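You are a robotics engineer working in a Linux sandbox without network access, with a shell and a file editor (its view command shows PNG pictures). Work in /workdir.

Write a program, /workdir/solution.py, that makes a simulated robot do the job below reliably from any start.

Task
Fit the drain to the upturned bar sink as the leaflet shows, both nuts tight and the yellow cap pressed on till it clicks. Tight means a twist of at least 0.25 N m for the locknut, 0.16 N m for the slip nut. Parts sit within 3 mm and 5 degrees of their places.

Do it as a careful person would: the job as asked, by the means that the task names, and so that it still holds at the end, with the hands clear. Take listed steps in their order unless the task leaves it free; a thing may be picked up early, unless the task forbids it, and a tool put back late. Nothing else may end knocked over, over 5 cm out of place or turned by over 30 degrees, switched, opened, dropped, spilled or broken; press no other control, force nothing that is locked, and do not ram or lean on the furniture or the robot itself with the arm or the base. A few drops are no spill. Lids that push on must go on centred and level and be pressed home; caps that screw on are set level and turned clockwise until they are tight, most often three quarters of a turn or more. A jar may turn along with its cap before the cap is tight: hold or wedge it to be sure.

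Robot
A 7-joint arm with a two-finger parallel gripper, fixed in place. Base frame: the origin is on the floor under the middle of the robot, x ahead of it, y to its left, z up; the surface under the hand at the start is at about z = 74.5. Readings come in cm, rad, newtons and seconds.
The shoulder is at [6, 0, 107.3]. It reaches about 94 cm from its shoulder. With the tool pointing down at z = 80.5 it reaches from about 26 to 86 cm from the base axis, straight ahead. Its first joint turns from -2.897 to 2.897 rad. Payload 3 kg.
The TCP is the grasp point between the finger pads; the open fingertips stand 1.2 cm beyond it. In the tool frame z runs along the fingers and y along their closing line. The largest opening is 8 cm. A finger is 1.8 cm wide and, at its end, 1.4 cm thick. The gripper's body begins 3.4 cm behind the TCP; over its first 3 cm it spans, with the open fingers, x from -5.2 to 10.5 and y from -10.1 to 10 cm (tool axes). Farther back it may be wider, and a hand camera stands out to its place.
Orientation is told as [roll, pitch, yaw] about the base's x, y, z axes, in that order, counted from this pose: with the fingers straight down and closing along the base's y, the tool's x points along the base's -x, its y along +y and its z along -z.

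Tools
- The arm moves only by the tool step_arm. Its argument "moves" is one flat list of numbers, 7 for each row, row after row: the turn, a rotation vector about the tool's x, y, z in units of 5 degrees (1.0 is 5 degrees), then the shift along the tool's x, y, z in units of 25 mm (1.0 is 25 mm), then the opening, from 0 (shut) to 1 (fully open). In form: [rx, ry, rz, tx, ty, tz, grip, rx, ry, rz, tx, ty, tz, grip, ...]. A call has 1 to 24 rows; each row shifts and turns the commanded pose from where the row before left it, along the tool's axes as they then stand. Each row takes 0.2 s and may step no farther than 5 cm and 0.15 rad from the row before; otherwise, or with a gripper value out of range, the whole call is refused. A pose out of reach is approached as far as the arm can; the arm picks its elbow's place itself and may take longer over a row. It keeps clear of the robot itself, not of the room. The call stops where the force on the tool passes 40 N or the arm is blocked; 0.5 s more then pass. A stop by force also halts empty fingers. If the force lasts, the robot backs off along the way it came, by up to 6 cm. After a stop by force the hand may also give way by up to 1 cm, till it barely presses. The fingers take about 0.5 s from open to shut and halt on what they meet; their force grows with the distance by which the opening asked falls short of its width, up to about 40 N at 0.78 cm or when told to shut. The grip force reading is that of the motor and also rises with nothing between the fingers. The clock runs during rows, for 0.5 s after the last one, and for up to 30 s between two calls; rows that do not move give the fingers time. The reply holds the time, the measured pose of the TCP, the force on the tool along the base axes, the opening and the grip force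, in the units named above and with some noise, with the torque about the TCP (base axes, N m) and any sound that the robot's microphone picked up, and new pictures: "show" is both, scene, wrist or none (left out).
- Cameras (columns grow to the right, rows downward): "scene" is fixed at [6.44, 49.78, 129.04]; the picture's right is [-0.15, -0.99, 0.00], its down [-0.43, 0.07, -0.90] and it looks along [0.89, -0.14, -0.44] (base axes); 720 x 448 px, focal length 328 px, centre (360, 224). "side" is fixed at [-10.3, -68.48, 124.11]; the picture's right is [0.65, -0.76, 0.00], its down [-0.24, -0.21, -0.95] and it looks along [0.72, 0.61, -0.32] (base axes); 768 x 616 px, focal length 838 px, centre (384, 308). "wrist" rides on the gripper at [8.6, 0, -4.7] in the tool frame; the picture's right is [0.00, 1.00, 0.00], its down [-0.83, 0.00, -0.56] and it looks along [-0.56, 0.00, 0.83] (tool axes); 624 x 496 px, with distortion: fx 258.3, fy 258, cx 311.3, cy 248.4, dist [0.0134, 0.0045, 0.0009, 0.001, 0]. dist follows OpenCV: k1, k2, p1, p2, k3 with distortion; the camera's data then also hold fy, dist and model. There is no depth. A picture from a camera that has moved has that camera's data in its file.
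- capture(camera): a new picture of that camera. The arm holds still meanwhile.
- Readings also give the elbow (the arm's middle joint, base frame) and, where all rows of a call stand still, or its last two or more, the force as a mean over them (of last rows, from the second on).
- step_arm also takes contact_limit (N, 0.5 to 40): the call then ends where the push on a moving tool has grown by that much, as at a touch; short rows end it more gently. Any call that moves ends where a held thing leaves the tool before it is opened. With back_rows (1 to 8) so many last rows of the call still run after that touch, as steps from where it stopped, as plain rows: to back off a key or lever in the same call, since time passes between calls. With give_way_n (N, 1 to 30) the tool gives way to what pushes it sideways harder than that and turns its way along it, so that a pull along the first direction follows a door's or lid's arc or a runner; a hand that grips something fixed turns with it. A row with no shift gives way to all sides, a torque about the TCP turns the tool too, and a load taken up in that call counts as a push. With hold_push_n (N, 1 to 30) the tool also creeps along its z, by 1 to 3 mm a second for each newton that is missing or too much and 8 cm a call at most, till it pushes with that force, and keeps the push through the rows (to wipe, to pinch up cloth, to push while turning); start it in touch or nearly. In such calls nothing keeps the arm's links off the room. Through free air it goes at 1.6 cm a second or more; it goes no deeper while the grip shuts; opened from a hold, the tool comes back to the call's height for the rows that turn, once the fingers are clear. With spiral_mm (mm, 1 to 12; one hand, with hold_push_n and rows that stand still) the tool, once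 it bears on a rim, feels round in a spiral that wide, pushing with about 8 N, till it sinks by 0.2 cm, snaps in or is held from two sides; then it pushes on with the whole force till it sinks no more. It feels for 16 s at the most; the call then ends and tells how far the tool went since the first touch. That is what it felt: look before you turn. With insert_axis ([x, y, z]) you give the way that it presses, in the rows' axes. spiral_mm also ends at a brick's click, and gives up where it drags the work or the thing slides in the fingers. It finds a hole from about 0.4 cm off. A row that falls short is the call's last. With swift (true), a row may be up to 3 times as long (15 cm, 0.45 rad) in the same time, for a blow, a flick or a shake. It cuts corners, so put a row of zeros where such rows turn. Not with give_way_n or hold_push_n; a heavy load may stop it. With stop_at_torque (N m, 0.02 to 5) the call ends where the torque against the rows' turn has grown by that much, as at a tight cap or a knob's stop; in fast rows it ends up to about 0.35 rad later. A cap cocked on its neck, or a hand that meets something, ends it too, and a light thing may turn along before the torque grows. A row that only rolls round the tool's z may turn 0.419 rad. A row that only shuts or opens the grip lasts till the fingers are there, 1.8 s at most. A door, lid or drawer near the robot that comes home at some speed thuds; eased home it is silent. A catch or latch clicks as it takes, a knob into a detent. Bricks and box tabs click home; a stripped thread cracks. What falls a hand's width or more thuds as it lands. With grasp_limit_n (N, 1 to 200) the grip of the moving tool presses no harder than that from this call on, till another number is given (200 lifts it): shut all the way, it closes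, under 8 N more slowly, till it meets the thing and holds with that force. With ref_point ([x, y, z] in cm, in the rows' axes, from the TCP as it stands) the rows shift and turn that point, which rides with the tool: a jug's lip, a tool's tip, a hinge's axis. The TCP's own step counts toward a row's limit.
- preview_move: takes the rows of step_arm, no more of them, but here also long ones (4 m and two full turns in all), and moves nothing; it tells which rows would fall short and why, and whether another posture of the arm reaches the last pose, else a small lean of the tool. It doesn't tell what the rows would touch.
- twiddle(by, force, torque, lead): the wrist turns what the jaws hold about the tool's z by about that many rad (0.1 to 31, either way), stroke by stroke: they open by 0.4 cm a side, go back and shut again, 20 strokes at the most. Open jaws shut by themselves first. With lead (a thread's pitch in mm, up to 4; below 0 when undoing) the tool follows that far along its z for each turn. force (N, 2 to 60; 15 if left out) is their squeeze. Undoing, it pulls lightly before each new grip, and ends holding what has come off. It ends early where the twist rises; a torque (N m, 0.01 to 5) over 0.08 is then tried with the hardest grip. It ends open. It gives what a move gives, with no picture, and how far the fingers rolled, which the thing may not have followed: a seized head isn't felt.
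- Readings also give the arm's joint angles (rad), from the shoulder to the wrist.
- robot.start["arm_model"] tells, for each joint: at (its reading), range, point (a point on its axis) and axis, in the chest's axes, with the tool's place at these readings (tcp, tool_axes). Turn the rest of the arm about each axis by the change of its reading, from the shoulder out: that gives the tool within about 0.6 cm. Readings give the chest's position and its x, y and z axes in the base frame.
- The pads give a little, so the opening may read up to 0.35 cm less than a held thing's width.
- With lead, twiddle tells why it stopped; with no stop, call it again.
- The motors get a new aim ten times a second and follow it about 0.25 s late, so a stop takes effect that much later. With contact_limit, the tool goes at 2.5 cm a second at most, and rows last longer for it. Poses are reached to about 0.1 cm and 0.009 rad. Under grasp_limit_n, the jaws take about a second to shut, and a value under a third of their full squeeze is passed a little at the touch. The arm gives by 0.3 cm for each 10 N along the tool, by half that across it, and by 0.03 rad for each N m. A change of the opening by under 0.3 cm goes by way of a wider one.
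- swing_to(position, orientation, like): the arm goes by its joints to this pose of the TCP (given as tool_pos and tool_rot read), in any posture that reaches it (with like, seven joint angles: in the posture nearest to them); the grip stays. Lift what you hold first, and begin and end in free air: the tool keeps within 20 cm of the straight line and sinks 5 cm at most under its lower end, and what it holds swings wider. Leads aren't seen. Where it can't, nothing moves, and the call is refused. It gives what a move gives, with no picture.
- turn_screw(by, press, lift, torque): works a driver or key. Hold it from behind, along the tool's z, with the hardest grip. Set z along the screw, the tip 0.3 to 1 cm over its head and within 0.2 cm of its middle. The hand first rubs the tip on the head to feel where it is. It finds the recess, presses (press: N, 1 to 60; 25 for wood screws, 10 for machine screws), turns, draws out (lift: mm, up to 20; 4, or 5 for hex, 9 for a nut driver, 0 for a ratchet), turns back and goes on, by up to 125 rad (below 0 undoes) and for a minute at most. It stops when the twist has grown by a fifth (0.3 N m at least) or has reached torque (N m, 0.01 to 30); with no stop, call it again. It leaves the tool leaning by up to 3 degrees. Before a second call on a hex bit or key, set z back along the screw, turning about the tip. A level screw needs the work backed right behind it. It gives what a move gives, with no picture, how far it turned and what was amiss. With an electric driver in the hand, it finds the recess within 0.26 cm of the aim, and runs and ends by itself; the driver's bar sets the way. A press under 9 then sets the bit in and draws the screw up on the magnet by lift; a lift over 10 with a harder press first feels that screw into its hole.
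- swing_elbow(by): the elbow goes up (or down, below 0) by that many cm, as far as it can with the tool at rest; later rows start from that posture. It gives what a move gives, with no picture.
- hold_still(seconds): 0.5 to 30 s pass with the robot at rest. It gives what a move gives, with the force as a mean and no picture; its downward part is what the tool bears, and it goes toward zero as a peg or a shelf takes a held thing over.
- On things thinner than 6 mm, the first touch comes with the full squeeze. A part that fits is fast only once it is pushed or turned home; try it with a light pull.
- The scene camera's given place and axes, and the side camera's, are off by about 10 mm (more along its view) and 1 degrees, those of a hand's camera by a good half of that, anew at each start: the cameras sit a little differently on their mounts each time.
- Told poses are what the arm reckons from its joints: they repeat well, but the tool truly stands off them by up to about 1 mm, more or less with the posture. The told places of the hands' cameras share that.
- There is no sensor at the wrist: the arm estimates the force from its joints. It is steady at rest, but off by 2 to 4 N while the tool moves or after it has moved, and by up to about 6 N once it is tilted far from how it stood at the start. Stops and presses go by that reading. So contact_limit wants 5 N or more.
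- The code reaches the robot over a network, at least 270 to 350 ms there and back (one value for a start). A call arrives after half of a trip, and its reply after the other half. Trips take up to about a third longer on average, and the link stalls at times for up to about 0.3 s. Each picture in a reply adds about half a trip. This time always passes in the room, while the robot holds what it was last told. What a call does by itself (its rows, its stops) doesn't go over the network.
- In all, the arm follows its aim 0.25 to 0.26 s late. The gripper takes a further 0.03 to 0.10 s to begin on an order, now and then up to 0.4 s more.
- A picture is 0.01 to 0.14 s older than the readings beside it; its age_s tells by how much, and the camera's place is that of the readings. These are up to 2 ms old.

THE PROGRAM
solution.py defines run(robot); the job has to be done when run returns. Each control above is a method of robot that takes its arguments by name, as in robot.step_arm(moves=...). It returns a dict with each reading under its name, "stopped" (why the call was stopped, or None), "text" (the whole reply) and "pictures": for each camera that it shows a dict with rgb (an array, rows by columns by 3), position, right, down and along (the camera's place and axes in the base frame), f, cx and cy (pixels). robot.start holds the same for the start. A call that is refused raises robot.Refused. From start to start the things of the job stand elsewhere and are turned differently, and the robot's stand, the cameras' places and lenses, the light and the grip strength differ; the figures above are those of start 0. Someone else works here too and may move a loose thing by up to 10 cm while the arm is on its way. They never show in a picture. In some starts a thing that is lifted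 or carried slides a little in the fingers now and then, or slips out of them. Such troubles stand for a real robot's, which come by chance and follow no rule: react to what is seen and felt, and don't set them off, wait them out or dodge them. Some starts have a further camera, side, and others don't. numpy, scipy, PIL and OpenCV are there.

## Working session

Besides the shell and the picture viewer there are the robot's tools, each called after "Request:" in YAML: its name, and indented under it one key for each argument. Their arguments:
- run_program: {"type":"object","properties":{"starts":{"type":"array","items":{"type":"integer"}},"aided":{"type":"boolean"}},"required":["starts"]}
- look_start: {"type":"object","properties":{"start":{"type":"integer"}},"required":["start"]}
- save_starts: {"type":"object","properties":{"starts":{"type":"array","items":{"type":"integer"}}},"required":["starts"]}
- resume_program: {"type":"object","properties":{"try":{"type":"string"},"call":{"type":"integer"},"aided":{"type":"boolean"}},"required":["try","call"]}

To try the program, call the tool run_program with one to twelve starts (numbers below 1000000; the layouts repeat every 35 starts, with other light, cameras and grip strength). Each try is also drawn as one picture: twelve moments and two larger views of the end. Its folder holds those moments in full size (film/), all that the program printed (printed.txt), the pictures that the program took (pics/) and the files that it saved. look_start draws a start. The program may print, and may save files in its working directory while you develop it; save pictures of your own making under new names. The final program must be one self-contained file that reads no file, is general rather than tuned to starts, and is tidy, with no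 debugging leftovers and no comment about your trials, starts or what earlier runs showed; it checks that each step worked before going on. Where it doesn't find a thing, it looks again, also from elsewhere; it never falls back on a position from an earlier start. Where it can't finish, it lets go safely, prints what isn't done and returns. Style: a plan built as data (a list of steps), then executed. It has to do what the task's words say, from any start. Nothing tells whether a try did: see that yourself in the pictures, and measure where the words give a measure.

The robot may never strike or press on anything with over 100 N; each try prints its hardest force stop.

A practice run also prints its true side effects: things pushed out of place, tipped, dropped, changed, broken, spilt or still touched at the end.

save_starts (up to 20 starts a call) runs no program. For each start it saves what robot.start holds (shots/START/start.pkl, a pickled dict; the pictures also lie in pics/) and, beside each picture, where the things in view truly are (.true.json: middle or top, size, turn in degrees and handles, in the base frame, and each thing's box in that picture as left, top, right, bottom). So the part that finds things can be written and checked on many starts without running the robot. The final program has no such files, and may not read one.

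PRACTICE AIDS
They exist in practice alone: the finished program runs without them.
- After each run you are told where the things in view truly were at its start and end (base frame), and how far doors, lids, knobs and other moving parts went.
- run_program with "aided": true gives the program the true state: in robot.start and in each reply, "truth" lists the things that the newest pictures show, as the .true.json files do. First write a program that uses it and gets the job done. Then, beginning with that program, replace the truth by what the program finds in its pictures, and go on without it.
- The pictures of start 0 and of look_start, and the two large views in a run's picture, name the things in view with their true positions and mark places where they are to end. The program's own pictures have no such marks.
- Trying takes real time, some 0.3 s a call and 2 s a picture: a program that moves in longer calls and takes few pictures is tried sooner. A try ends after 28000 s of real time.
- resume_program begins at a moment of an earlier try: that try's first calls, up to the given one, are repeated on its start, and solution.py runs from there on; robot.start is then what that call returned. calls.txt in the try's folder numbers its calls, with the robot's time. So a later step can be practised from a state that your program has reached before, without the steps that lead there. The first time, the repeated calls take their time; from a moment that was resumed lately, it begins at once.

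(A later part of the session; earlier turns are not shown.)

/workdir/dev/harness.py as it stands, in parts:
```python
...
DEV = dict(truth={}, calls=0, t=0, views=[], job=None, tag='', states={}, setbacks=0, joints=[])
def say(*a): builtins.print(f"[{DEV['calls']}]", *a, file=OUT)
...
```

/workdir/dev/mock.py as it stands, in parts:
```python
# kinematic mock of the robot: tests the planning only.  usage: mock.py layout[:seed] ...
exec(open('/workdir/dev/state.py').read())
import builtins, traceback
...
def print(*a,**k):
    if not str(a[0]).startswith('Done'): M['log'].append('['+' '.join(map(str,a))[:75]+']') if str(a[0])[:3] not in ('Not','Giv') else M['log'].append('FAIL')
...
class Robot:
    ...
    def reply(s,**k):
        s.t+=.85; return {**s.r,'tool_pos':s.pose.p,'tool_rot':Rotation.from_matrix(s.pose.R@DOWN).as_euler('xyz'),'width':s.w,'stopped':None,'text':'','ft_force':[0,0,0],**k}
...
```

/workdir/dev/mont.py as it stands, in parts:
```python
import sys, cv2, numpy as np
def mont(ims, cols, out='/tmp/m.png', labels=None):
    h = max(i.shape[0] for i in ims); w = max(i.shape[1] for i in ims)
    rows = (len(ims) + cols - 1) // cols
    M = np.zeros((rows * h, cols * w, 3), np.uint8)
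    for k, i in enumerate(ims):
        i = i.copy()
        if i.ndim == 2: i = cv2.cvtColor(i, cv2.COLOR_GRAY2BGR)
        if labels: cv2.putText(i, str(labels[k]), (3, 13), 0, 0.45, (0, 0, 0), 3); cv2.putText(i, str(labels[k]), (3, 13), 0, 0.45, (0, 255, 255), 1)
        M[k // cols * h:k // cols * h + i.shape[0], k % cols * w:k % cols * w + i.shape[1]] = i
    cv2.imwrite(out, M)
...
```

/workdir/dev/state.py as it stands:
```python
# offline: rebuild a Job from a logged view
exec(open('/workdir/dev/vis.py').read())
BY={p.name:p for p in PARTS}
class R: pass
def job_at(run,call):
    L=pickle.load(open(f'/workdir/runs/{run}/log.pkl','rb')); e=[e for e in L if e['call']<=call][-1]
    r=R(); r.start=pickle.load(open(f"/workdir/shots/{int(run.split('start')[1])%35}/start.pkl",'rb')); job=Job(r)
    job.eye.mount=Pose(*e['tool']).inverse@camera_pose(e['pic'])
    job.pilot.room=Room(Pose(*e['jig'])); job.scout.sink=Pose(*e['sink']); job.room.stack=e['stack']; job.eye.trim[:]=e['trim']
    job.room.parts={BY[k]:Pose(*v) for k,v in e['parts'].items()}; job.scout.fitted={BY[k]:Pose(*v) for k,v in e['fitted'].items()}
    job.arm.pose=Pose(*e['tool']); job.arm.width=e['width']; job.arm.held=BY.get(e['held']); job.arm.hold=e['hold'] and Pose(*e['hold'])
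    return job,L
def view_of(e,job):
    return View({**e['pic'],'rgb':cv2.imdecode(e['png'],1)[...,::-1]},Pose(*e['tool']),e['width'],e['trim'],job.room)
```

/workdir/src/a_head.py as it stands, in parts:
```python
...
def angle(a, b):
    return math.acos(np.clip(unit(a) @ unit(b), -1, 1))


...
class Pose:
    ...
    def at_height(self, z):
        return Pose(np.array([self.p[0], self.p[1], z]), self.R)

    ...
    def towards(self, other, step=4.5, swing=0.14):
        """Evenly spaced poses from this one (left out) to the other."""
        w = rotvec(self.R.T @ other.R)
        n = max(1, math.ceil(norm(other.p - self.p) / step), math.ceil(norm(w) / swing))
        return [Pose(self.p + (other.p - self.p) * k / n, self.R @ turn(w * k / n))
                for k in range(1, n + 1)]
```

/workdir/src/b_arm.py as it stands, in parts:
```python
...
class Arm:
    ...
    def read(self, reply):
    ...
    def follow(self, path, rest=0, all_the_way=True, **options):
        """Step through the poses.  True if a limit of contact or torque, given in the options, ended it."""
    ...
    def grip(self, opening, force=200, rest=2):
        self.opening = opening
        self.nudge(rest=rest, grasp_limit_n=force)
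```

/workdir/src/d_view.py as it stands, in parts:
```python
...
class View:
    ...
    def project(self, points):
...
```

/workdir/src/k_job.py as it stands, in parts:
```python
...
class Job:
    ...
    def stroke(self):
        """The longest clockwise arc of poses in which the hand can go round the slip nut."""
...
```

```bash
cd /workdir; dev/brief runs/035_start*; W=150 dev/sec 035_start74 "put the slip nut on" "ZZZ" all | cut -c1-150 | awk 'NR<140'
```

```text
035_start71 fin.sink:16 fin.part:12 hav.cap:25 put.rubb:76(gask/0.0s !the_arm_was_stopped:_stopped gask/0.0s gask/0.0) hav.gask:17 put.fric:31 put.lock:25 tig.lock:23 put.flan:32 sta.tail:56(tail/72 tail) put.slip:28 tig.slip:87 put.cap:30 pre.clic:15 tak.clea:1 END sim 1068 s, cpu 117 s, pics 81
035_start72 fin.sink:16 fin.part:12 hav.slip:44(nut/12 !the_slip_nut_is_no_longer_wh ? nut) put.rubb:54 put.fric:33 put.lock:29 tig.lock:23 put.flan:29 sta.tail:27 put.slip:31 tig.slip:96 put.cap:29 pre.clic:17 tak.clea:1 END sim 1050 s, cpu 116 s, pics 77
035_start73 fin.sink:16 fin.part:12 hav.slip:21 put.rubb:52 hav.gask:14 put.fric:28 put.lock:57(lock/-12 lock) tig.lock:19 put.flan:57(wash wash) sta.tail:29 put.slip:30 tig.slip:95 put.cap:33 pre.clic:13 tak.clea:1 END sim 1112 s, cpu 108 s, pics 82
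035_start74 fin.sink:18 fin.part:13 hav.slip:25 put.rubb:52 put.fric:33 put.lock:29 tig.lock:20 put.flan:32 sta.tail:32 put.slip:29 (!the_slip_nut_is_not_down_and !the_slip_nut_is_not_down_and)ABORT END sim 1702 s, cpu 98 s, pics 65
035_start75 fin.sink:16 fin.part:12 hav.cap:24 put.rubb:83(gask/0.0s !the_part_slipped_out_of_the_ ? gask/0.0s gask/0.0) hav.gask:33 put.fric:33 put.lock:29 tig.lock:23 put.flan:65(wash !the_flanged_washer_is_no_lon ? wash/-12 wash) sta.tail:32 put.slip:34 tig.slip:88 put.cap:32 tak.clea:1 END sim 1190 s, cpu 127 s, pics 91
035_start77 fin.sink:16 fin.part:12 put.rubb:51 put.fric:25 put.lock:30 tig.lock:20 put.flan:54(wash/12 wash) sta.tail:50(tail/12 tail) put.slip:58(nut !there_is_no_clear_way_for_th nut) tig.slip:95 put.cap:31 pre.clic:15 tak.clea:1 END sim 1036 s, cpu 100 s, pics 79
035_start80 fin.sink:16 fin.part:12 put.rubb:48 hav.gask:434(!the_rubber_gasket_does_not_g !the_rubber_gasket_does_not_g !the_rubber_gasket_does_not_g !the_rubber_gasket_does_not_g !the_rubber_gasket_does_not_g !the_rubber_gasket_does_not_g) put.fric:34 put.lock:26 tig.lock:20 put.flan:24 sta.tail:29 put.slip:29 ABORT END sim 1701 s, cpu 142 s, pics 137
035_start81 fin.sink:18 fin.part:13 hav.slip:25 put.rubb:54 hav.gask:14 put.fric:25 put.lock:32 tig.lock:21 put.flan:32 sta.tail:32 put.slip:44 tig.slip:84 put.cap:32 pre.clic:21 tak.clea:2 END sim 1063 s, cpu 103 s, pics 75
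035_start84 fin.sink:16 fin.part:13 hav.cap:22 put.rubb:48 put.fric:34 put.lock:35(? lock) tig.lock:21 put.flan:32 sta.tail:32 put.slip:34 tig.slip:88 put.cap:32 pre.clic:18 tak.clea:1 END sim 1031 s, cpu 99 s, pics 74
[283] ## Done: put the slip nut on
[286]   . [68.51, -3.99, 92.82] F [-2.7, 1.2, 1.3] Tz -0.29 w 6.56
[288]   . [67.15, 2.64, 90.35] F [-1.6, 2.2, 0.7] Tz -0.22 w 6.56
[290]   . [67.1, 2.57, 90.42] F [-2.5, 0.8, 0.9] Tz -0.29 w 4.72
[292]   . [66.6, 2.83, 90.39] F [0.3, 0.3, -0.2] Tz -0.38 w 6.62
[294]   . [67.01, 2.53, 90.41] F [-3.4, 0.5, 0.9] Tz -0.43 w 4.75
[296]   . [66.53, 2.79, 90.43] F [0.4, 0.2, -0.6] Tz -0.18 w 6.64
[298]   . [67.03, 2.61, 90.35] F [-3.3, 2.1, 0.7] Tz -0.36 w 4.78
[300]   . [66.6, 2.82, 90.16] F [0.0, 0.4, 0.1] Tz -0.24 w 6.56
[302]   . [67.02, 2.54, 90.62] F [-1.9, 0.6, 0.1] Tz -0.33 w 4.78
[304]   . [66.57, 2.83, 90.54] F [-0.2, -0.5, 0.9] Tz -0.01 w 6.59
[306]   . [67.04, 2.56, 90.32] F [-2.4, 1.0, 0.7] Tz -0.39 w 4.75
[308]   . [66.58, 2.83, 90.16] F [0.0, 0.2, 0.1] Tz -0.06 w 6.64
[310]   . [67.04, 2.55, 90.6] F [-2.2, 0.0, 0.8] Tz -0.35 w 4.72
[312]   . [66.56, 2.81, 90.54] F [0.5, 0.2, 0.8] Tz -0.17 w 6.62
[314]   . [67.04, 2.61, 90.31] F [-2.2, 0.3, 0.6] Tz -0.29 w 4.75
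[316]   . [66.66, 2.79, 90.38] F [-0.6, 0.4, 0.7] Tz -0.28 w 6.56
[318]   . [67.01, 2.61, 90.41] F [1.7, 1.7, 0.9] Tz -0.29 w 4.78
[320]   . [66.54, 2.78, 90.4] F [-1.2, 0.7, -0.7] Tz -0.21 w 6.59
[322]   . [67.03, 2.53, 90.38] F [-2.5, 0.9, 0.2] Tz -0.42 w 4.78
[324]   . [66.6, 2.84, 90.41] F [0.0, 1.2, 0.2] Tz -0.15 w 6.56
[326]   . [67.03, 2.55, 90.39] F [-2.1, 1.6, 0.7] Tz -0.4 w 4.72
[328]   . [66.6, 2.83, 90.41] F [-1.4, 0.2, 0.1] Tz -0.18 w 6.62
[330]   . [67.02, 2.61, 90.42] F [-4.1, 0.8, 0.4] Tz -0.52 w 4.75
[332]   . [66.53, 2.78, 90.39] F [-1.1, 1.4, 0.1] Tz -0.42 w 6.64
[334]   . [67.02, 2.58, 90.39] F [-2.4, 1.1, 0.7] Tz -0.31 w 4.78
[336]   . [66.6, 2.82, 90.43] F [-0.7, -0.2, -0.6] Tz -0.1 w 6.56
[338]   . [67.05, 2.51, 90.36] F [-2.3, 1.3, -0.3] Tz -0.45 w 4.78
[340]   . [66.56, 2.89, 90.41] F [-1.3, 1.0, 0.6] Tz -0.29 w 6.59
[342]   . [67.02, 2.51, 90.42] F [-2.6, 1.6, 0.6] Tz -0.35 w 4.75
[344]   . [66.58, 2.85, 90.38] F [-1.4, 0.6, 0.0] Tz -0.3 w 6.64
[346]   . [67.04, 2.51, 90.44] F [-1.2, 1.6, 0.5] Tz -0.22 w 4.72
[347]   . [66.65, 2.85, 90.41] F [0.5, -1.1, 1.8] Tz -0.19 w 4.75 row 12: the torque grew by the amount asked; 
[348]   . [66.65, 2.85, 90.41] F [-0.6, 0.3, 0.7] Tz -0.16 w 6.64
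[350]   . [67.04, 2.57, 90.41] F [-3.3, 1.1, 0.8] Tz -0.38 w 4.72
[352]   . [66.75, 2.69, 90.36] F [-0.4, 2.5, -0.1] Tz -0.32 w 6.64
[354]   . [67.07, 2.49, 90.42] F [-2.5, 0.9, 0.6] Tz -0.39 w 4.7
[356]   . [66.67, 2.62, 90.37] F [-1.1, 1.4, 0.5] Tz -0.35 w 6.62
[358]   . [67.02, 2.62, 90.38] F [-2.4, 1.5, 0.2] Tz -0.26 w 4.72
[360]   . [66.56, 2.83, 90.41] F [-0.9, 0.7, -0.2] Tz -0.39 w 6.64
[362]   . [67.06, 2.52, 90.46] F [-3.5, 0.9, 1.3] Tz -0.46 w 4.72
[364]   . [66.57, 2.8, 90.34] F [-0.8, -0.9, 0.5] Tz -0.17 w 6.64
[366]   . [67.06, 2.54, 90.4] F [-1.4, 1.8, 0.1] Tz -0.35 w 4.72
[368]   . [66.54, 2.86, 90.46] F [-0.6, 0.7, 0.4] Tz -0.1 w 6.64
[370]   . [67.0, 2.57, 90.33] F [-7.5, 2.4, 1.0] Tz -0.4 w 4.72
[372]   . [66.63, 2.88, 90.4] F [-0.6, -0.2, 0.1] Tz -0.18 w 6.64
[374]   . [67.01, 2.48, 90.42] F [-3.2, 0.9, 1.0] Tz -0.53 w 4.72
[376]   . [66.6, 2.88, 90.41] F [-1.9, -0.6, 0.1] Tz -0.22 w 6.64
[378]   . [67.03, 2.49, 90.41] F [-1.6, 1.2, -0.2] Tz -0.32 w 4.72
[380]   . [66.57, 2.88, 90.45] F [-1.3, -0.1, 0.0] Tz -0.24 w 6.64
[382]   . [66.96, 2.53, 90.29] F [-6.2, -0.7, 2.9] Tz -0.48 w 4.72
[384]   . [66.77, 2.87, 90.46] F [-1.2, -0.1, 0.3] Tz -0.2 w 6.64
[386]   . [66.91, 2.57, 90.42] F [0.9, 2.4, 0.0] Tz -0.4 w 4.72
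[388]   . [66.53, 2.79, 90.34] F [-0.9, 0.8, 0.3] Tz -0.28 w 6.64
[390]   . [67.0, 2.55, 90.44] F [-5.5, 0.9, 0.6] Tz -0.48 w 4.72
[392]   . [66.68, 2.88, 90.35] F [-0.4, 1.0, -0.3] Tz -0.29 w 6.64
[394]   . [66.99, 2.52, 90.46] F [-2.6, 1.2, 0.9] Tz -0.52 w 4.72
[395]   . [66.5, 2.71, 90.34] F [0.5, 0.2, 0.8] Tz -0.14 w 4.72 row 12: the torque grew by the amount asked; 
[396]   . [66.5, 2.71, 90.34] F [-0.3, 0.4, -0.2] Tz -0.16 w 6.62
[398]   . [66.97, 2.58, 90.44] F [-3.3, 1.2, 0.3] Tz -0.43 w 4.72
[400]   . [66.74, 2.64, 90.34] F [-1.9, 0.9, 1.0] Tz -0.35 w 6.64
[402]   . [67.04, 2.56, 90.43] F [-3.0, 1.2, 0.6] Tz -0.38 w 4.72
[404]   . [66.84, 2.64, 90.37] F [-0.9, 1.0, 0.4] Tz -0.32 w 6.56
[406]   . [67.02, 2.55, 90.43] F [-3.2, 1.2, 1.7] Tz -0.44 w 4.72
[408]   . [66.51, 2.8, 90.37] F [-2.0, 0.6, 0.6] Tz -0.26 w 6.62
[410]   . [60.55, 0.09, 92.8] F [-1.5, 0.8, -0.3] Tz -0.21 w 7.99
[415] inspect slip nut q 0.84 [66.85, 2.89, 89.87] tilt 0.6 ERR [-0.05, -0.01, -0.03] truetilt 0
[415] ## Setback (tighten the slip nut): the slip nut is not down and tight
[417]   . [58.15, 11.18, 93.09] F [-0.3, -0.7, -1.4] Tz 0.01 w 7.99
[420]   . [68.44, -3.92, 92.78] F [-2.6, 1.4, 1.3] Tz -0.35 w 6.59
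[422]   . [66.97, 2.44, 90.42] F [-3.2, 0.7, 0.4] Tz -0.37 w 6.59
[424]   . [66.91, 2.42, 90.4] F [-2.9, 0.6, 1.3] Tz -0.46 w 4.72
[426]   . [66.51, 2.69, 90.38] F [-0.2, 0.5, -0.2] Tz -0.29 w 6.64
[428]   . [66.86, 2.44, 90.41] F [-2.6, 0.8, -0.1] Tz -0.38 w 4.72
[430]   . [66.35, 2.74, 90.36] F [-1.2, 0.1, 0.0] Tz -0.15 w 6.62
[432]   . [66.9, 2.35, 90.38] F [-2.9, 1.5, -0.2] Tz -0.43 w 4.72
[433]   . [66.33, 2.62, 90.4] F [-0.1, -1.2, -0.1] Tz 0.01 w 4.72 row 12: the torque grew by the amount asked; 
[434]   . [66.34, 2.62, 90.4] F [-0.4, -0.2, 0.2] Tz -0.19 w 6.62
[436]   . [66.87, 2.39, 90.35] F [-3.0, 1.2, 0.5] Tz -0.41 w 4.72
[438]   . [66.59, 2.52, 90.46] F [-0.9, 1.0, 0.4] Tz -0.35 w 6.64
[440]   . [66.89, 2.4, 90.36] F [-2.8, 0.6, 0.7] Tz -0.39 w 4.72
[442]   . [66.65, 2.54, 90.4] F [-1.8, 0.4, -0.5] Tz -0.39 w 6.56
[444]   . [66.87, 2.38, 90.48] F [-3.2, 1.3, 0.2] Tz -0.48 w 4.72
[446]   . [66.38, 2.76, 90.32] F [-1.6, 0.7, 0.0] Tz -0.35 w 6.62
[448]   . [66.89, 2.4, 90.41] F [-4.3, 3.2, 0.2] Tz -0.42 w 4.72
[450]   . [66.46, 2.71, 90.41] F [-0.4, -0.1, 0.9] Tz -0.3 w 6.64
[452]   . [66.92, 2.33, 90.41] F [-0.6, 0.1, 0.4] Tz -0.38 w 4.72
[454]   . [66.54, 2.66, 90.38] F [-1.7, -0.3, 0.2] Tz -0.22 w 6.62
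[456]   . [66.81, 2.47, 90.45] F [-3.0, 1.6, 1.1] Tz -0.42 w 4.72
[457]   . [66.26, 2.58, 90.34] F [0.6, 0.1, 0.3] Tz -0.28 w 4.7 row 12: the torque grew by the amount asked; 
[458]   . [66.26, 2.57, 90.34] F [0.2, 1.1, 0.0] Tz -0.2 w 6.62
[460]   . [66.85, 2.41, 90.38] F [-3.8, 0.3, 0.8] Tz -0.49 w 4.72
[462]   . [66.63, 2.53, 90.42] F [-2.0, 1.5, 0.8] Tz -0.46 w 6.56
[464]   . [66.95, 2.36, 90.38] F [-3.0, 0.4, 0.0] Tz -0.4 w 4.72
[466]   . [66.73, 2.71, 90.39] F [-1.2, -0.4, -0.1] Tz -0.21 w 6.56
[468]   . [66.78, 2.22, 90.44] F [0.4, 0.9, 0.4] Tz -0.53 w 4.72
[470]   . [66.35, 2.73, 90.37] F [-1.2, -0.3, -0.5] Tz -0.2 w 6.62
[472]   . [66.9, 2.4, 90.45] F [-1.7, 0.5, 0.5] Tz -0.39 w 4.72
[474]   . [66.6, 2.64, 90.35] F [-2.1, 1.0, 0.1] Tz -0.43 w 6.62
[476]   . [66.8, 2.48, 90.4] F [1.5, 1.6, 0.9] Tz -0.29 w 4.72
[477]   . [66.4, 2.56, 90.38] F [-0.2, -0.3, -0.1] Tz -0.23 w 4.72 row 12: the torque grew by the amount asked; 
[478]   . [66.4, 2.56, 90.38] F [-0.8, -0.2, -0.8] Tz -0.34 w 6.62
[480]   . [66.83, 2.39, 90.39] F [-5.6, -0.3, 0.1] Tz -0.28 w 4.72
[482]   . [66.67, 2.56, 90.44] F [-0.6, 1.0, 0.0] Tz -0.32 w 6.56
[484]   . [66.88, 2.4, 90.35] F [-1.5, 1.5, 0.5] Tz -0.3 w 4.72
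[486]   . [66.68, 2.53, 90.42] F [-2.0, 0.6, -0.6] Tz -0.37 w 6.56
[488]   . [66.85, 2.4, 90.44] F [-3.1, 0.8, 0.1] Tz -0.53 w 4.72
[489]   . [66.37, 2.54, 90.32] F [1.0, -0.6, -0.1] Tz -0.05 w 4.72 row 12: the torque grew by the amount asked; 
[490]   . [66.37, 2.54, 90.31] F [-0.4, -0.3, -1.3] Tz -0.16 w 6.62
[492]   . [66.81, 2.51, 90.37] F [-7.3, 1.7, 2.6] Tz -0.47 w 4.75
[494]   . [66.66, 2.42, 90.45] F [-1.0, 1.0, -0.3] Tz -0.37 w 6.56
[496]   . [66.93, 2.44, 90.37] F [-2.7, 0.7, 0.7] Tz -0.47 w 4.75
[498]   . [66.55, 2.47, 90.43] F [-2.0, -0.5, 0.1] Tz -0.29 w 6.56
[500]   . [66.87, 2.39, 90.35] F [-6.2, -0.2, 1.2] Tz -0.44 w 4.75
[502]   . [66.54, 2.58, 90.41] F [-0.3, 0.0, -0.7] Tz -0.14 w 6.62
[504]   . [66.84, 2.59, 90.46] F [-3.5, 0.9, -0.4] Tz -0.52 w 4.75
[506]   . [66.55, 2.56, 90.33] F [-1.7, 0.4, -0.7] Tz -0.33 w 6.62
[508]   . [66.81, 2.52, 90.45] F [-2.2, 1.4, 0.6] Tz -0.44 w 4.75
[510]   . [66.49, 2.53, 90.37] F [-0.6, 0.2, -0.2] Tz -0.2 w 6.62
[512]   . [66.73, 2.64, 90.43] F [-5.2, 2.5, 0.4] Tz -0.35 w 4.75
[514]   . [66.45, 2.56, 90.35] F [-1.5, 0.5, -0.6] Tz -0.35 w 6.62
[516]   . [66.86, 2.51, 90.5] F [-5.4, 0.7, 1.3] Tz -0.32 w 4.75
[518]   . [66.57, 2.51, 90.29] F [-0.4, 0.7, 0.1] Tz -0.06 w 6.62
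[520]   . [66.85, 2.6, 90.47] F [-3.2, 0.7, -0.1] Tz -0.43 w 4.75
[522]   . [66.57, 2.47, 90.36] F [0.1, -0.7, 1.0] Tz -0.17 w 6.62
[524]   . [66.76, 2.66, 90.44] F [-2.5, 0.3, 1.4] Tz -0.33 w 4.72
[526]   . [66.44, 2.41, 90.33] F [-1.6, 0.3, 0.7] Tz -0.13 w 6.62
[528]   . [66.83, 2.64, 90.49] F [-6.5, 0.5, 1.5] Tz -0.38 w 4.75
[530]   . [66.53, 2.4, 90.35] F [-0.4, 1.6, -0.1] Tz -0.35 w 6.62
[532]   . [66.82, 2.76, 90.5] F [-2.8, 1.2, 0.5] Tz -0.45 w 4.75
[534]   . [66.58, 2.47, 90.35] F [-1.1, 0.2, -0.2] Tz -0.14 w 6.62
[536]   . [66.75, 2.6, 90.39] F [-2.3, 1.1, 0.0] Tz -0.44 w 4.75
[538]   . [66.54, 2.4, 90.35] F [-2.3, 0.9, 0.2] Tz -0.35 w 6.62
[540]   . [66.75, 2.66, 90.47] F [-2.6, 1.3, 0.9] Tz -0.4 w 4.75
[542]   . [66.51, 2.39, 90.38] F [-0.3, 1.1, -0.5] Tz -0.12 w 6.62
[544]   . [60.47, 0.01, 92.79] F [-1.5, 1.0, -0.4] Tz -0.34 w 7.99
[549] inspect slip nut q 0.80 [66.75, 2.54, 89.84] tilt 0.5 ERR [-0.05, 0.04, -0.06] truetilt 0
[549] ## Setback (tighten the slip nut): the slip nut is not down and tight
[551]   . [57.86, 11.09, 92.53] F [-0.1, -1.2, -0.7] Tz -0.09 w 7.99
```

```bash
cd /workdir; W=150 dev/sec 035_start81 "put the slip nut on" "tighten the slip nut" all | tail -22; sed -n 344,349p runs/035_start74/calls.txt | cut -c1-250; cat dev/x1.py 2>/dev/null | head -30; ls dev; for s in 71 72 73 75 77 81 84; do echo $s $(grep "torque grew" runs/035_start$s/out.txt | sed 's/.*row \([0-9]*\):.*/\1/'); done
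```

```text
[357]   . [67.03, 2.48, 90.42] F [0.1, -0.4, 3.6] Tz -0.04 w 4.73
[359]   . [66.48, 2.7, 90.37] F [2.4, -0.3, 4.2] Tz -0.04 w 6.61
[361]   . [67.02, 2.4, 90.45] F [2.2, -0.3, 4.4] Tz -0.03 w 4.73
[363]   . [66.48, 2.74, 90.38] F [1.7, -1.1, 2.9] Tz 0.16 w 6.64
[365]   . [67.0, 2.41, 90.4] F [1.6, 0.1, 2.4] Tz 0.05 w 4.76
[367]   . [66.54, 2.78, 90.34] F [0.8, -1.0, 4.0] Tz -0.03 w 6.58
[369]   . [66.97, 2.41, 90.43] F [0.4, -1.5, 3.7] Tz -0.17 w 4.79
[371]   . [66.52, 2.68, 90.42] F [1.3, 0.7, 3.4] Tz -0.25 w 6.58
[373]   . [67.02, 2.46, 90.37] F [1.8, -1.1, 5.1] Tz -0.02 w 4.73
[374]   . [66.48, 2.75, 90.33] F [-0.1, -0.9, 1.8] Tz 0.11 w 4.76 row 12: the torque grew by the amount asked; 
[375]   . [66.48, 2.75, 90.33] F [0.8, -1.4, 1.7] Tz 0.09 w 6.64
[377]   . [66.98, 2.46, 90.41] F [0.7, -1.5, 1.8] Tz -0.08 w 4.73
[378]   . [66.86, 2.53, 90.4] F [-0.6, 0.0, 1.6] Tz -0.18 w 4.73 row 2: the torque grew by the amount asked; 
[379]   . [66.93, 2.45, 90.41] F [1.4, -0.3, 1.8] Tz 0.03 w 6.64
[381]   . [66.9, 2.47, 90.45] F [-2.7, -0.8, 3.8] Tz -0.06 w 4.73
[382]   . [66.91, 2.34, 90.42] F [0.8, -0.7, 4.0] Tz 0.0 w 4.79 row 2: the torque grew by the amount asked; 
[383]   . [66.93, 2.48, 90.43] F [1.1, -1.5, 4.2] Tz -0.02 w 6.58
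[385]   . [66.93, 2.44, 90.38] F [-0.9, 1.4, 4.0] Tz 0.0 w 4.76
[387]   . [66.65, 2.54, 90.38] F [1.9, 0.1, 2.9] Tz -0.02 w 6.64
[389]   . [62.33, -2.4, 92.77] F [2.4, -0.8, 5.2] Tz 0.04 w 8.01
[394] inspect slip nut q 0.77 [66.96, 2.93, 89.83] tilt 0.6 ERR [-0.04, -0.07, -0.07] truetilt 0
[394] ## Done: tighten the slip nut
344 864.9 s step_arm
345 868.2 s step_arm
346 870.3 s step_arm
347 874.0 s step_arm
348 875.6 s step_arm
349 878.9 s step_arm
RESUME = ('030_start5', 277)
def EXPERIMENT(job):
    arm, poses = job.arm, job.stroke(); robot = arm.robot
    def az(): return math.degrees(angle(poses[0].axis * [1, 1, 0], arm.pose.axis * [1, 1, 0]))
    def turnby(path, limit):
        moves, before = [], arm.pose
        for pose in path:
            moves += [*rotvec(before.R.T @ pose.R) / deg(5), *before.R.T @ (pose.p - before.p) / 2.5, arm.opening / 8]; before = pose
        return arm.read(robot.step_arm(moves=[float(m) for m in moves], stop_at_torque=limit))
    job.pilot.travel(poses[0].back(7)); arm.grip(6.6); arm.follow(arm.pose.towards(poses[0], 0.5), contact_limit=9)
    for k in range(30):
        limit = (0.25, 0.4, 0.32)[k % 3]; slow = k % 2
        arm.go(poses[1]); arm.grip(0, 25, rest=3); t0 = arm.reply['wrist_torque'][2]
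        path = poses[2:] if not slow else [p for a, b in zip(poses[1:5], poses[2:6]) for p in a.towards(b, 1, deg(2.1))] + poses[6:]
        r = turnby(path, limit); t1 = r['wrist_torque'][2]; a = az(); why = r['stopped']
        t2 = arm.read(robot.hold_still(seconds=0.5))['wrist_torque'][2]
        arm.grip(6.6, rest=1); t3 = arm.reply['wrist_torque'][2]
        robot.capture(camera='wrist'); T = DEV['truth']
        say('RES', k, 'lim', limit, 'slow', slow, 'az %.0f' % a, 'T', t0, t1, t2, 'open', t3, 'nut', T['slip nut']['yaw'], T['slip nut']['centre'][2], 'sink', T.get('bar sink', {}).get('yaw'), why and why[:70])
        arm.follow(poses[:max(1, round(a / 6))][::-1])
alltruth.py
base.py
brief
build
ds.py
e1.py
e2.py
e3.py
e4.py
e5.py
e6.py
e7.py
e8.py
e9.py
ev1.py
evhold.py
harness.py
lay.py
mk
mock.py
mont.py
o
sec
state.py
sub.py
survey.py
truths.pkl
vis.py
x1.py
71 2 3 2
72 11 6 2
73 2 2 2
75 2 3 3
77 10 4 3
81 12 2 2
84 12 7 2
```

```bash
cd /workdir; cat > dev/x2.py <<'E'
RESUME = ('035_start74', 283)
def EXPERIMENT(job):
    arm = job.arm; robot = arm.robot; arm.opening = 6.6
    poses = job.stroke(); say('arc', len(poses))
    def truth():
        robot.capture(camera='wrist'); T = DEV['truth']
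        return 'nut', T['slip nut']['yaw'], T['slip nut']['centre'], 'sink', T.get('bar sink', {}).get('yaw')
    def az(): return math.degrees(angle(poses[0].axis * [1, 1, 0], arm.pose.axis * [1, 1, 0]))
    for force in (0, 25, 25, 40, 200, 25):
        arm.grip(6.6, rest=1); arm.follow(arm.pose.towards(poses[0]) + poses[:2])
        if force: arm.grip(0, force, rest=3)
        say('RES start', force, arm.reply['grasp_force'], arm.width, arm.reply['wrist_torque'], truth())
        out = []
        for pose in poses[2:]:
            arm.follow([pose]); out.append(arm.reply['wrist_torque'][2])
        say('RES Tz', out, arm.reply['grasp_force'], arm.width, arm.reply['ft_force'], truth())
    arm.grip(6.6, rest=1)
E
dev/build dev/x2.py
```

```text
1922 solution.py
```

Request:
resume_program:
  try: "runs/035_start74"
  call: 348
  aided: true

```text
start 74: the program ran to its end; ended at 1006 s after 102 calls; force stops 0; side effects: none; picture: runs/036_start74/film.png
truly, at the start (base frame, cm): rubber gasket middle [59.5, 22.0, 76.6], turned -90.0 degrees; friction ring middle [69.0, 22.0, 76.6], turned -90.0 degrees; flanged washer middle [74.7, -20.2, 76.3], turned 166.0 degrees; tailpiece middle [68.3, -30.3, 78.7], turned 147.0 degrees; locknut middle [76.7, 23.5, 76.2], turned -1.0 degrees; slip nut middle [78.8, -28.0, 76.4], turned 165.0 degrees; test cap middle [60.5, -27.0, 76.5], turned 24.0 degrees
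truly, at the end (base frame, cm): rubber gasket middle [67.0, 3.0, 86.6], turned -94.0 degrees; friction ring middle [66.9, 3.0, 86.9], turned -94.0 degrees; flanged washer middle [66.9, 3.1, 90.5], turned 164.0 degrees; tailpiece middle [66.9, 3.1, 94.4], turned 175.0 degrees; locknut middle [66.9, 3.0, 87.5], turned -12.0 degrees; slip nut middle [66.9, 3.0, 89.9], turned -95.0 degrees; test cap middle [60.0, -26.9, 76.5], turned 23.0 degrees; bar sink middle [66.9, 3.0, 82.9], turned -94.0 degrees; sink jig board middle [66.9, 3.0, 75.7], turned -91.0 degrees
ABORT
```

```bash
cd /workdir; grep -E "RES|arc" runs/036_start74/out.txt
```

```text
[283] arc 14
[286] RES start 0 0.1 6.64 [-0.26, -0.42, -0.32] ('nut', -94.0, [67.0, 3.0, 89.9], 'sink', -93.0)
[299] RES Tz [-0.51, -0.3, -0.34, -0.6, -0.33, -0.35, -0.29, -0.34, -0.22, -0.17, -0.3, -0.28] 0.0 6.64 [-0.5, 0.9, 1.4] ('nut', -94.0, [67.0, 3.0, 89.9], 'sink', -93.0)
[303] RES start 25 21.6 4.72 [-0.36, -0.44, -0.36] ('nut', -94.0, [67.0, 3.0, 89.9], 'sink', -92.0)
[316] RES Tz [-0.17, -0.15, -0.04, 0.23, -0.03, -0.28, -0.3, 0.18, 0.12, -0.12, -0.1, 0.06] 22.1 4.75 [3.7, -0.5, 1.1] ('nut', -94.0, [66.9, 3.0, 89.9], 'sink', -93.0)
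[320] RES start 25 21.7 4.72 [-0.19, -0.51, -0.45] ('nut', -94.0, [66.9, 3.0, 89.9], 'sink', -93.0)
[333] RES Tz [0.07, -0.11, -0.29, 0.16, -0.01, -0.19, -0.38, 0.07, -0.05, -0.2, -0.13, 0.12] 21.8 4.75 [1.9, -2.4, 1.6] ('nut', -94.0, [67.0, 3.0, 89.9], 'sink', -93.0)
[337] RES start 40 21.8 4.7 [-0.34, -0.28, -0.46] ('nut', -94.0, [67.0, 3.0, 89.9], 'sink', -93.0)
[350] RES Tz [0.11, -0.03, -0.28, -0.03, -0.06, -0.14, -0.26, -0.09, -0.04, -0.19, -0.02, 0.21] 22.1 4.75 [-1.8, -0.5, 3.4] ('nut', -94.0, [66.9, 3.0, 89.9], 'sink', -93.0)
[354] RES start 200 22.4 4.7 [-0.3, -0.3, -0.48] ('nut', -94.0, [66.9, 3.0, 89.9], 'sink', -93.0)
[367] RES Tz [0.09, -0.41, -0.35, 0.15, -0.07, -0.03, -0.37, -0.11, 0.04, 0.0, -0.25, -0.05] 22.2 4.75 [2.5, -1.9, 0.6] ('nut', -95.0, [67.0, 3.0, 89.9], 'sink', -93.0)
[371] RES start 25 21.7 4.72 [-0.42, -0.44, -0.48] ('nut', -95.0, [67.0, 3.0, 89.9], 'sink', -93.0)
[384] RES Tz [-0.03, -0.2, -0.27, -0.03, 0.02, -0.08, -0.12, 0.13, 0.15, -0.04, -0.05, 0.07] 22.2 4.75 [7.3, -2.3, -1.1] ('nut', -95.0, [66.9, 3.0, 89.9], 'sink', -94.0)
```

```bash
cd /workdir; python3 - <<'E'
import glob,re
for f in sorted(glob.glob('runs/03[235]_start*/out.txt')):
    L=open(f).read().split('\n')
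    try: a=[i for i,l in enumerate(L) if 'Done: put the slip nut on' in l][-1]
    except IndexError: continue
    z=L[a-1][:90]; n=0
    for l in L[a:]:
        if 'torque grew' in l: break
        if re.search(r' w 4\.\d',l): n+=1
    print(f.split('/')[1],n,re.search(r'row \d+',l) and re.search(r'row \d+',l)[0],z.split('q ')[-1])
E
W=160 dev/sec 035_start80 "put the rubber gasket on" "have the gasket lie flat" all | head -60
```

```text
032_start0 15 row 12 0.67 [66.89, -7.07, 90.45] tilt 1.6 ERR [-0.11, -0.07, -0.15] tru
032_start1 1 row 12 0.67 [52.28, 49.41, 90.42] tilt 1.6 ERR [-0.02, -0.09, -0.18] tru
032_start12 16 row 2 0.69 [66.96, -7.06, 90.45] tilt 0.6 ERR [-0.04, -0.06, -0.15] tru
032_start16 17 row 6 0.86 [38.09, 63.63, 90.42] tilt 1.0 ERR [-0.11, 0.03, -0.18] true
032_start31 16 row 2 0.73 [61.97, 8.02, 90.52] tilt 1.6 ERR [-0.03, 0.02, -0.08] truet
032_start4 5 row 12 0.70 [66.98, 2.99, 90.48] tilt 1.5 ERR [-0.02, -0.01, -0.12] true
032_start5 15 row 12 0.69 [72.11, 8.0, 90.52] tilt 1.2 ERR [-0.09, -0.0, -0.08] trueti
032_start9 16 row 3 0.71 [55.85, 45.97, 90.46] tilt 1.1 ERR [-0.05, -0.03, -0.14] tru
033_start41 19 row 2 0.73 [55.74, 53.18, 90.57] tilt 0.7 ERR [-0.16, 0.08, -0.03] true
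033_start44 16 row 9 0.81 [55.83, 45.97, 90.54] tilt 0.3 ERR [-0.07, -0.03, -0.06] tru
033_start47 15 row 12 0.85 [66.94, -6.98, 90.52] tilt 0.3 ERR [-0.06, 0.02, -0.08] true
033_start48 16 row 2 0.72 [67.06, -1.96, 90.54] tilt 0.5 ERR [0.06, 0.04, -0.06] truet
033_start51 17 row 7 0.84 [38.13, 63.73, 90.55] tilt 1.7 ERR [-0.07, 0.03, -0.05] true
033_start53 15 row 12 0.83 [52.31, 49.54, 90.54] tilt 0.2 ERR [0.01, 0.04, -0.06] truet
033_start55 20 row 3 0.83 [52.41, 56.6, 90.4] tilt 0.4 ERR [0.11, 0.0, -0.2] truetilt 
033_start65 19 row 3 0.84 [62.9, 45.97, 90.58] tilt 0.3 ERR [-0.0, -0.03, -0.02] truet
035_start71 16 row 2 0.84 [52.44, 49.42, 90.48] tilt 0.4 ERR [0.14, -0.08, -0.12] true
035_start72 17 row 11 0.80 [55.87, 52.97, 90.56] tilt 0.3 ERR [-0.03, -0.03, -0.04] tru
035_start73 16 row 2 0.82 [52.4, 49.46, 90.57] tilt 0.1 ERR [0.1, -0.04, -0.03] trueti
035_start74 15 row 12 0.74 [67.02, 3.06, 90.51] tilt 1.1 ERR [0.02, 0.06, -0.09] trueti
035_start75 16 row 2 0.82 [71.99, 7.93, 90.57] tilt 0.5 ERR [-0.01, -0.07, -0.03] true
035_start77 18 row 10 0.85 [55.93, 53.03, 90.56] tilt 0.5 ERR [0.03, 0.03, -0.04] truet
035_start80 16 None 0.85 [56.03, 45.95, 90.58] tilt 0.4 ERR [0.03, 0.05, -0.02] truet
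035_start81 15 row 12 0.83 [66.97, 2.94, 90.51] tilt 0.2 ERR [-0.03, -0.06, -0.09] true
035_start84 15 row 12 0.82 [66.89, -7.01, 90.55] tilt 0.4 ERR [-0.11, -0.01, -0.05] tru
[76] ## Done: put the rubber gasket on
[79]   . [55.92, 45.99, 94.06] F [-1.3, -0.3, -1.0] Tz 0.0 w 5.06
[88]   . [55.88, 46.01, 88.15] F [-0.5, -0.6, -0.2] Tz 0.11 w 7.97
[93] inspect rubber gasket q 0.83 [56.01, 45.93, 87.8] tilt 23.7 ERR [0.01, 0.03, -0.0] truetilt 24
[96]   . [55.89, 45.97, 94.14] F [0.0, 0.0, 0.0] Tz 0.1 w 5.06
[101]   . [55.85, 46.02, 88.17] F [1.2, -1.2, 0.4] Tz 0.11 w 7.97
[106] inspect rubber gasket q 0.80 [56.02, 45.95, 87.76] tilt 23.5 ERR [0.02, 0.05, -0.04] truetilt 24
[109]   . [55.92, 46.04, 94.04] F [0.6, 0.8, -0.6] Tz 0.03 w 5.06
[111]   . [55.87, 45.96, 88.85] F [-1.0, -0.9, -1.4] Tz 0.15 w 5.06 TOUCH
[114]   . [55.92, 46.05, 88.42] F [-0.6, -0.7, -0.5] Tz 0.26 w 7.97
[120] inspect rubber gasket q 0.88 [56.05, 45.88, 87.77] tilt 23.9 ERR [0.05, 0.08, -0.03] truetilt 24
[123]   . [55.87, 46.07, 94.07] F [-2.0, 0.5, 0.8] Tz 0.01 w 5.06
[129]   . [55.83, 46.1, 88.2] F [-0.3, -0.7, -1.0] Tz 0.02 w 7.97
[134] inspect rubber gasket q 0.81 [56.01, 45.95, 87.79] tilt 23.6 ERR [0.01, 0.05, -0.01] truetilt 24
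[134] ## Setback (have the gasket lie flat): the rubber gasket does not go down
```

```bash
cd /workdir; grep "inspect rubber" runs/035_start80/out.txt | cut -c1-110 | awk '{print $1,$7,$8,$9,$10,$11}' | tr '\n' ';'; echo; W=160 dev/sec 035_start80 "put the rubber gasket on" "have the gasket lie flat" all | tail -14; cat > /tmp/crop.py <<'E'
import sys
exec(open('/workdir/dev/state.py').read())
run=sys.argv[1]; calls=list(map(int,sys.argv[2].split(','))); job,L=job_at(run,calls[0]); tiles=[]
for c in calls:
    e=[e for e in L if e['call']<=c][-1]; v=view_of(e,job); p=v.project(job.scout.sink.at_height(88).p[None])[0]
    M=np.array([[4,0,240-4*p[0]],[0,4,240-4*p[1]]]); t=cv2.warpAffine(v.rgb,M,(480,480),flags=cv2.INTER_CUBIC); cv2.putText(t,str(e['call']),(5,20),0,.7,(255,0,0),2); tiles.append(t)
while len(tiles)%3: tiles.append(0*tiles[0])
cv2.imwrite('/tmp/m.png',np.vstack([np.hstack(tiles[i:i+3]) for i in range(0,len(tiles),3)])[...,::-1])
E
python3 /tmp/crop.py 035_start80 74,76,78,91,93,95
```

```text
[32] [37.11, 54.18, 76.65] tilt 0.3;[51] [33.22, 54.07, 76.34] tilt 10.9;[76] [56.01, 45.93, 87.78] tilt 23.1;[93] [56.01, 45.93, 87.8] tilt 23.7;[106] [56.02, 45.95, 87.76] tilt 23.5;[120] [56.05, 45.88, 87.77] tilt 23.9;[134] [56.01, 45.95, 87.79] tilt 23.6;[150] [56.12, 45.83, 87.96] tilt 18.7;[164] [55.99, 45.93, 87.76] tilt 23.1;[180] [56.0, 45.91, 87.73] tilt 23.3;[197] [56.0, 45.94, 87.76] tilt 23.2;[216] [56.03, 45.94, 87.8] tilt 23.6;[230] [56.04, 45.89, 87.85] tilt 25.2;[247] [56.03, 45.9, 87.85] tilt 24.9;[264] [56.03, 45.91, 87.83] tilt 24.4;[279] [56.02, 45.91, 87.82] tilt 24.5;[294] [56.02, 45.92, 87.81] tilt 24.6;[308] [56.04, 45.91, 87.86] tilt 25.2;[325] [56.08, 45.84, 87.88] tilt 25.4;[344] [56.07, 45.85, 87.87] tilt 25.8;[359] [56.07, 45.86, 87.86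] tilt 25.0;[376] [56.07, 45.87, 87.85] tilt 24.9;[390] [56.05, 45.88, 87.82] tilt 24.6;[409] [56.06, 45.85, 87.81] tilt 24.3;[422] [56.06, 45.89, 87.79] tilt 23.9;[439] [56.05, 45.85, 87.78] tilt 24.0;[456] [56.09, 45.84, 87.85] tilt 25.5;[475] [56.07, 45.85, 87.8] tilt 24.6;[492] [56.07, 45.87, 87.82] tilt 24.3;[510] [55.86, 46.0, 86.6] tilt 0.7;
[79]   . [55.92, 45.99, 94.06] F [-1.3, -0.3, -1.0] Tz 0.0 w 5.06
[88]   . [55.88, 46.01, 88.15] F [-0.5, -0.6, -0.2] Tz 0.11 w 7.97
[93] inspect rubber gasket q 0.83 [56.01, 45.93, 87.8] tilt 23.7 ERR [0.01, 0.03, -0.0] truetilt 24
[96]   . [55.89, 45.97, 94.14] F [0.0, 0.0, 0.0] Tz 0.1 w 5.06
[101]   . [55.85, 46.02, 88.17] F [1.2, -1.2, 0.4] Tz 0.11 w 7.97
[106] inspect rubber gasket q 0.80 [56.02, 45.95, 87.76] tilt 23.5 ERR [0.02, 0.05, -0.04] truetilt 24
[109]   . [55.92, 46.04, 94.04] F [0.6, 0.8, -0.6] Tz 0.03 w 5.06
[111]   . [55.87, 45.96, 88.85] F [-1.0, -0.9, -1.4] Tz 0.15 w 5.06 TOUCH
[114]   . [55.92, 46.05, 88.42] F [-0.6, -0.7, -0.5] Tz 0.26 w 7.97
[120] inspect rubber gasket q 0.88 [56.05, 45.88, 87.77] tilt 23.9 ERR [0.05, 0.08, -0.03] truetilt 24
[123]   . [55.87, 46.07, 94.07] F [-2.0, 0.5, 0.8] Tz 0.01 w 5.06
[129]   . [55.83, 46.1, 88.2] F [-0.3, -0.7, -1.0] Tz 0.02 w 7.97
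[134] inspect rubber gasket q 0.81 [56.01, 45.95, 87.79] tilt 23.6 ERR [0.01, 0.05, -0.01] truetilt 24
[134] ## Setback (have the gasket lie flat): the rubber gasket does not go down
```

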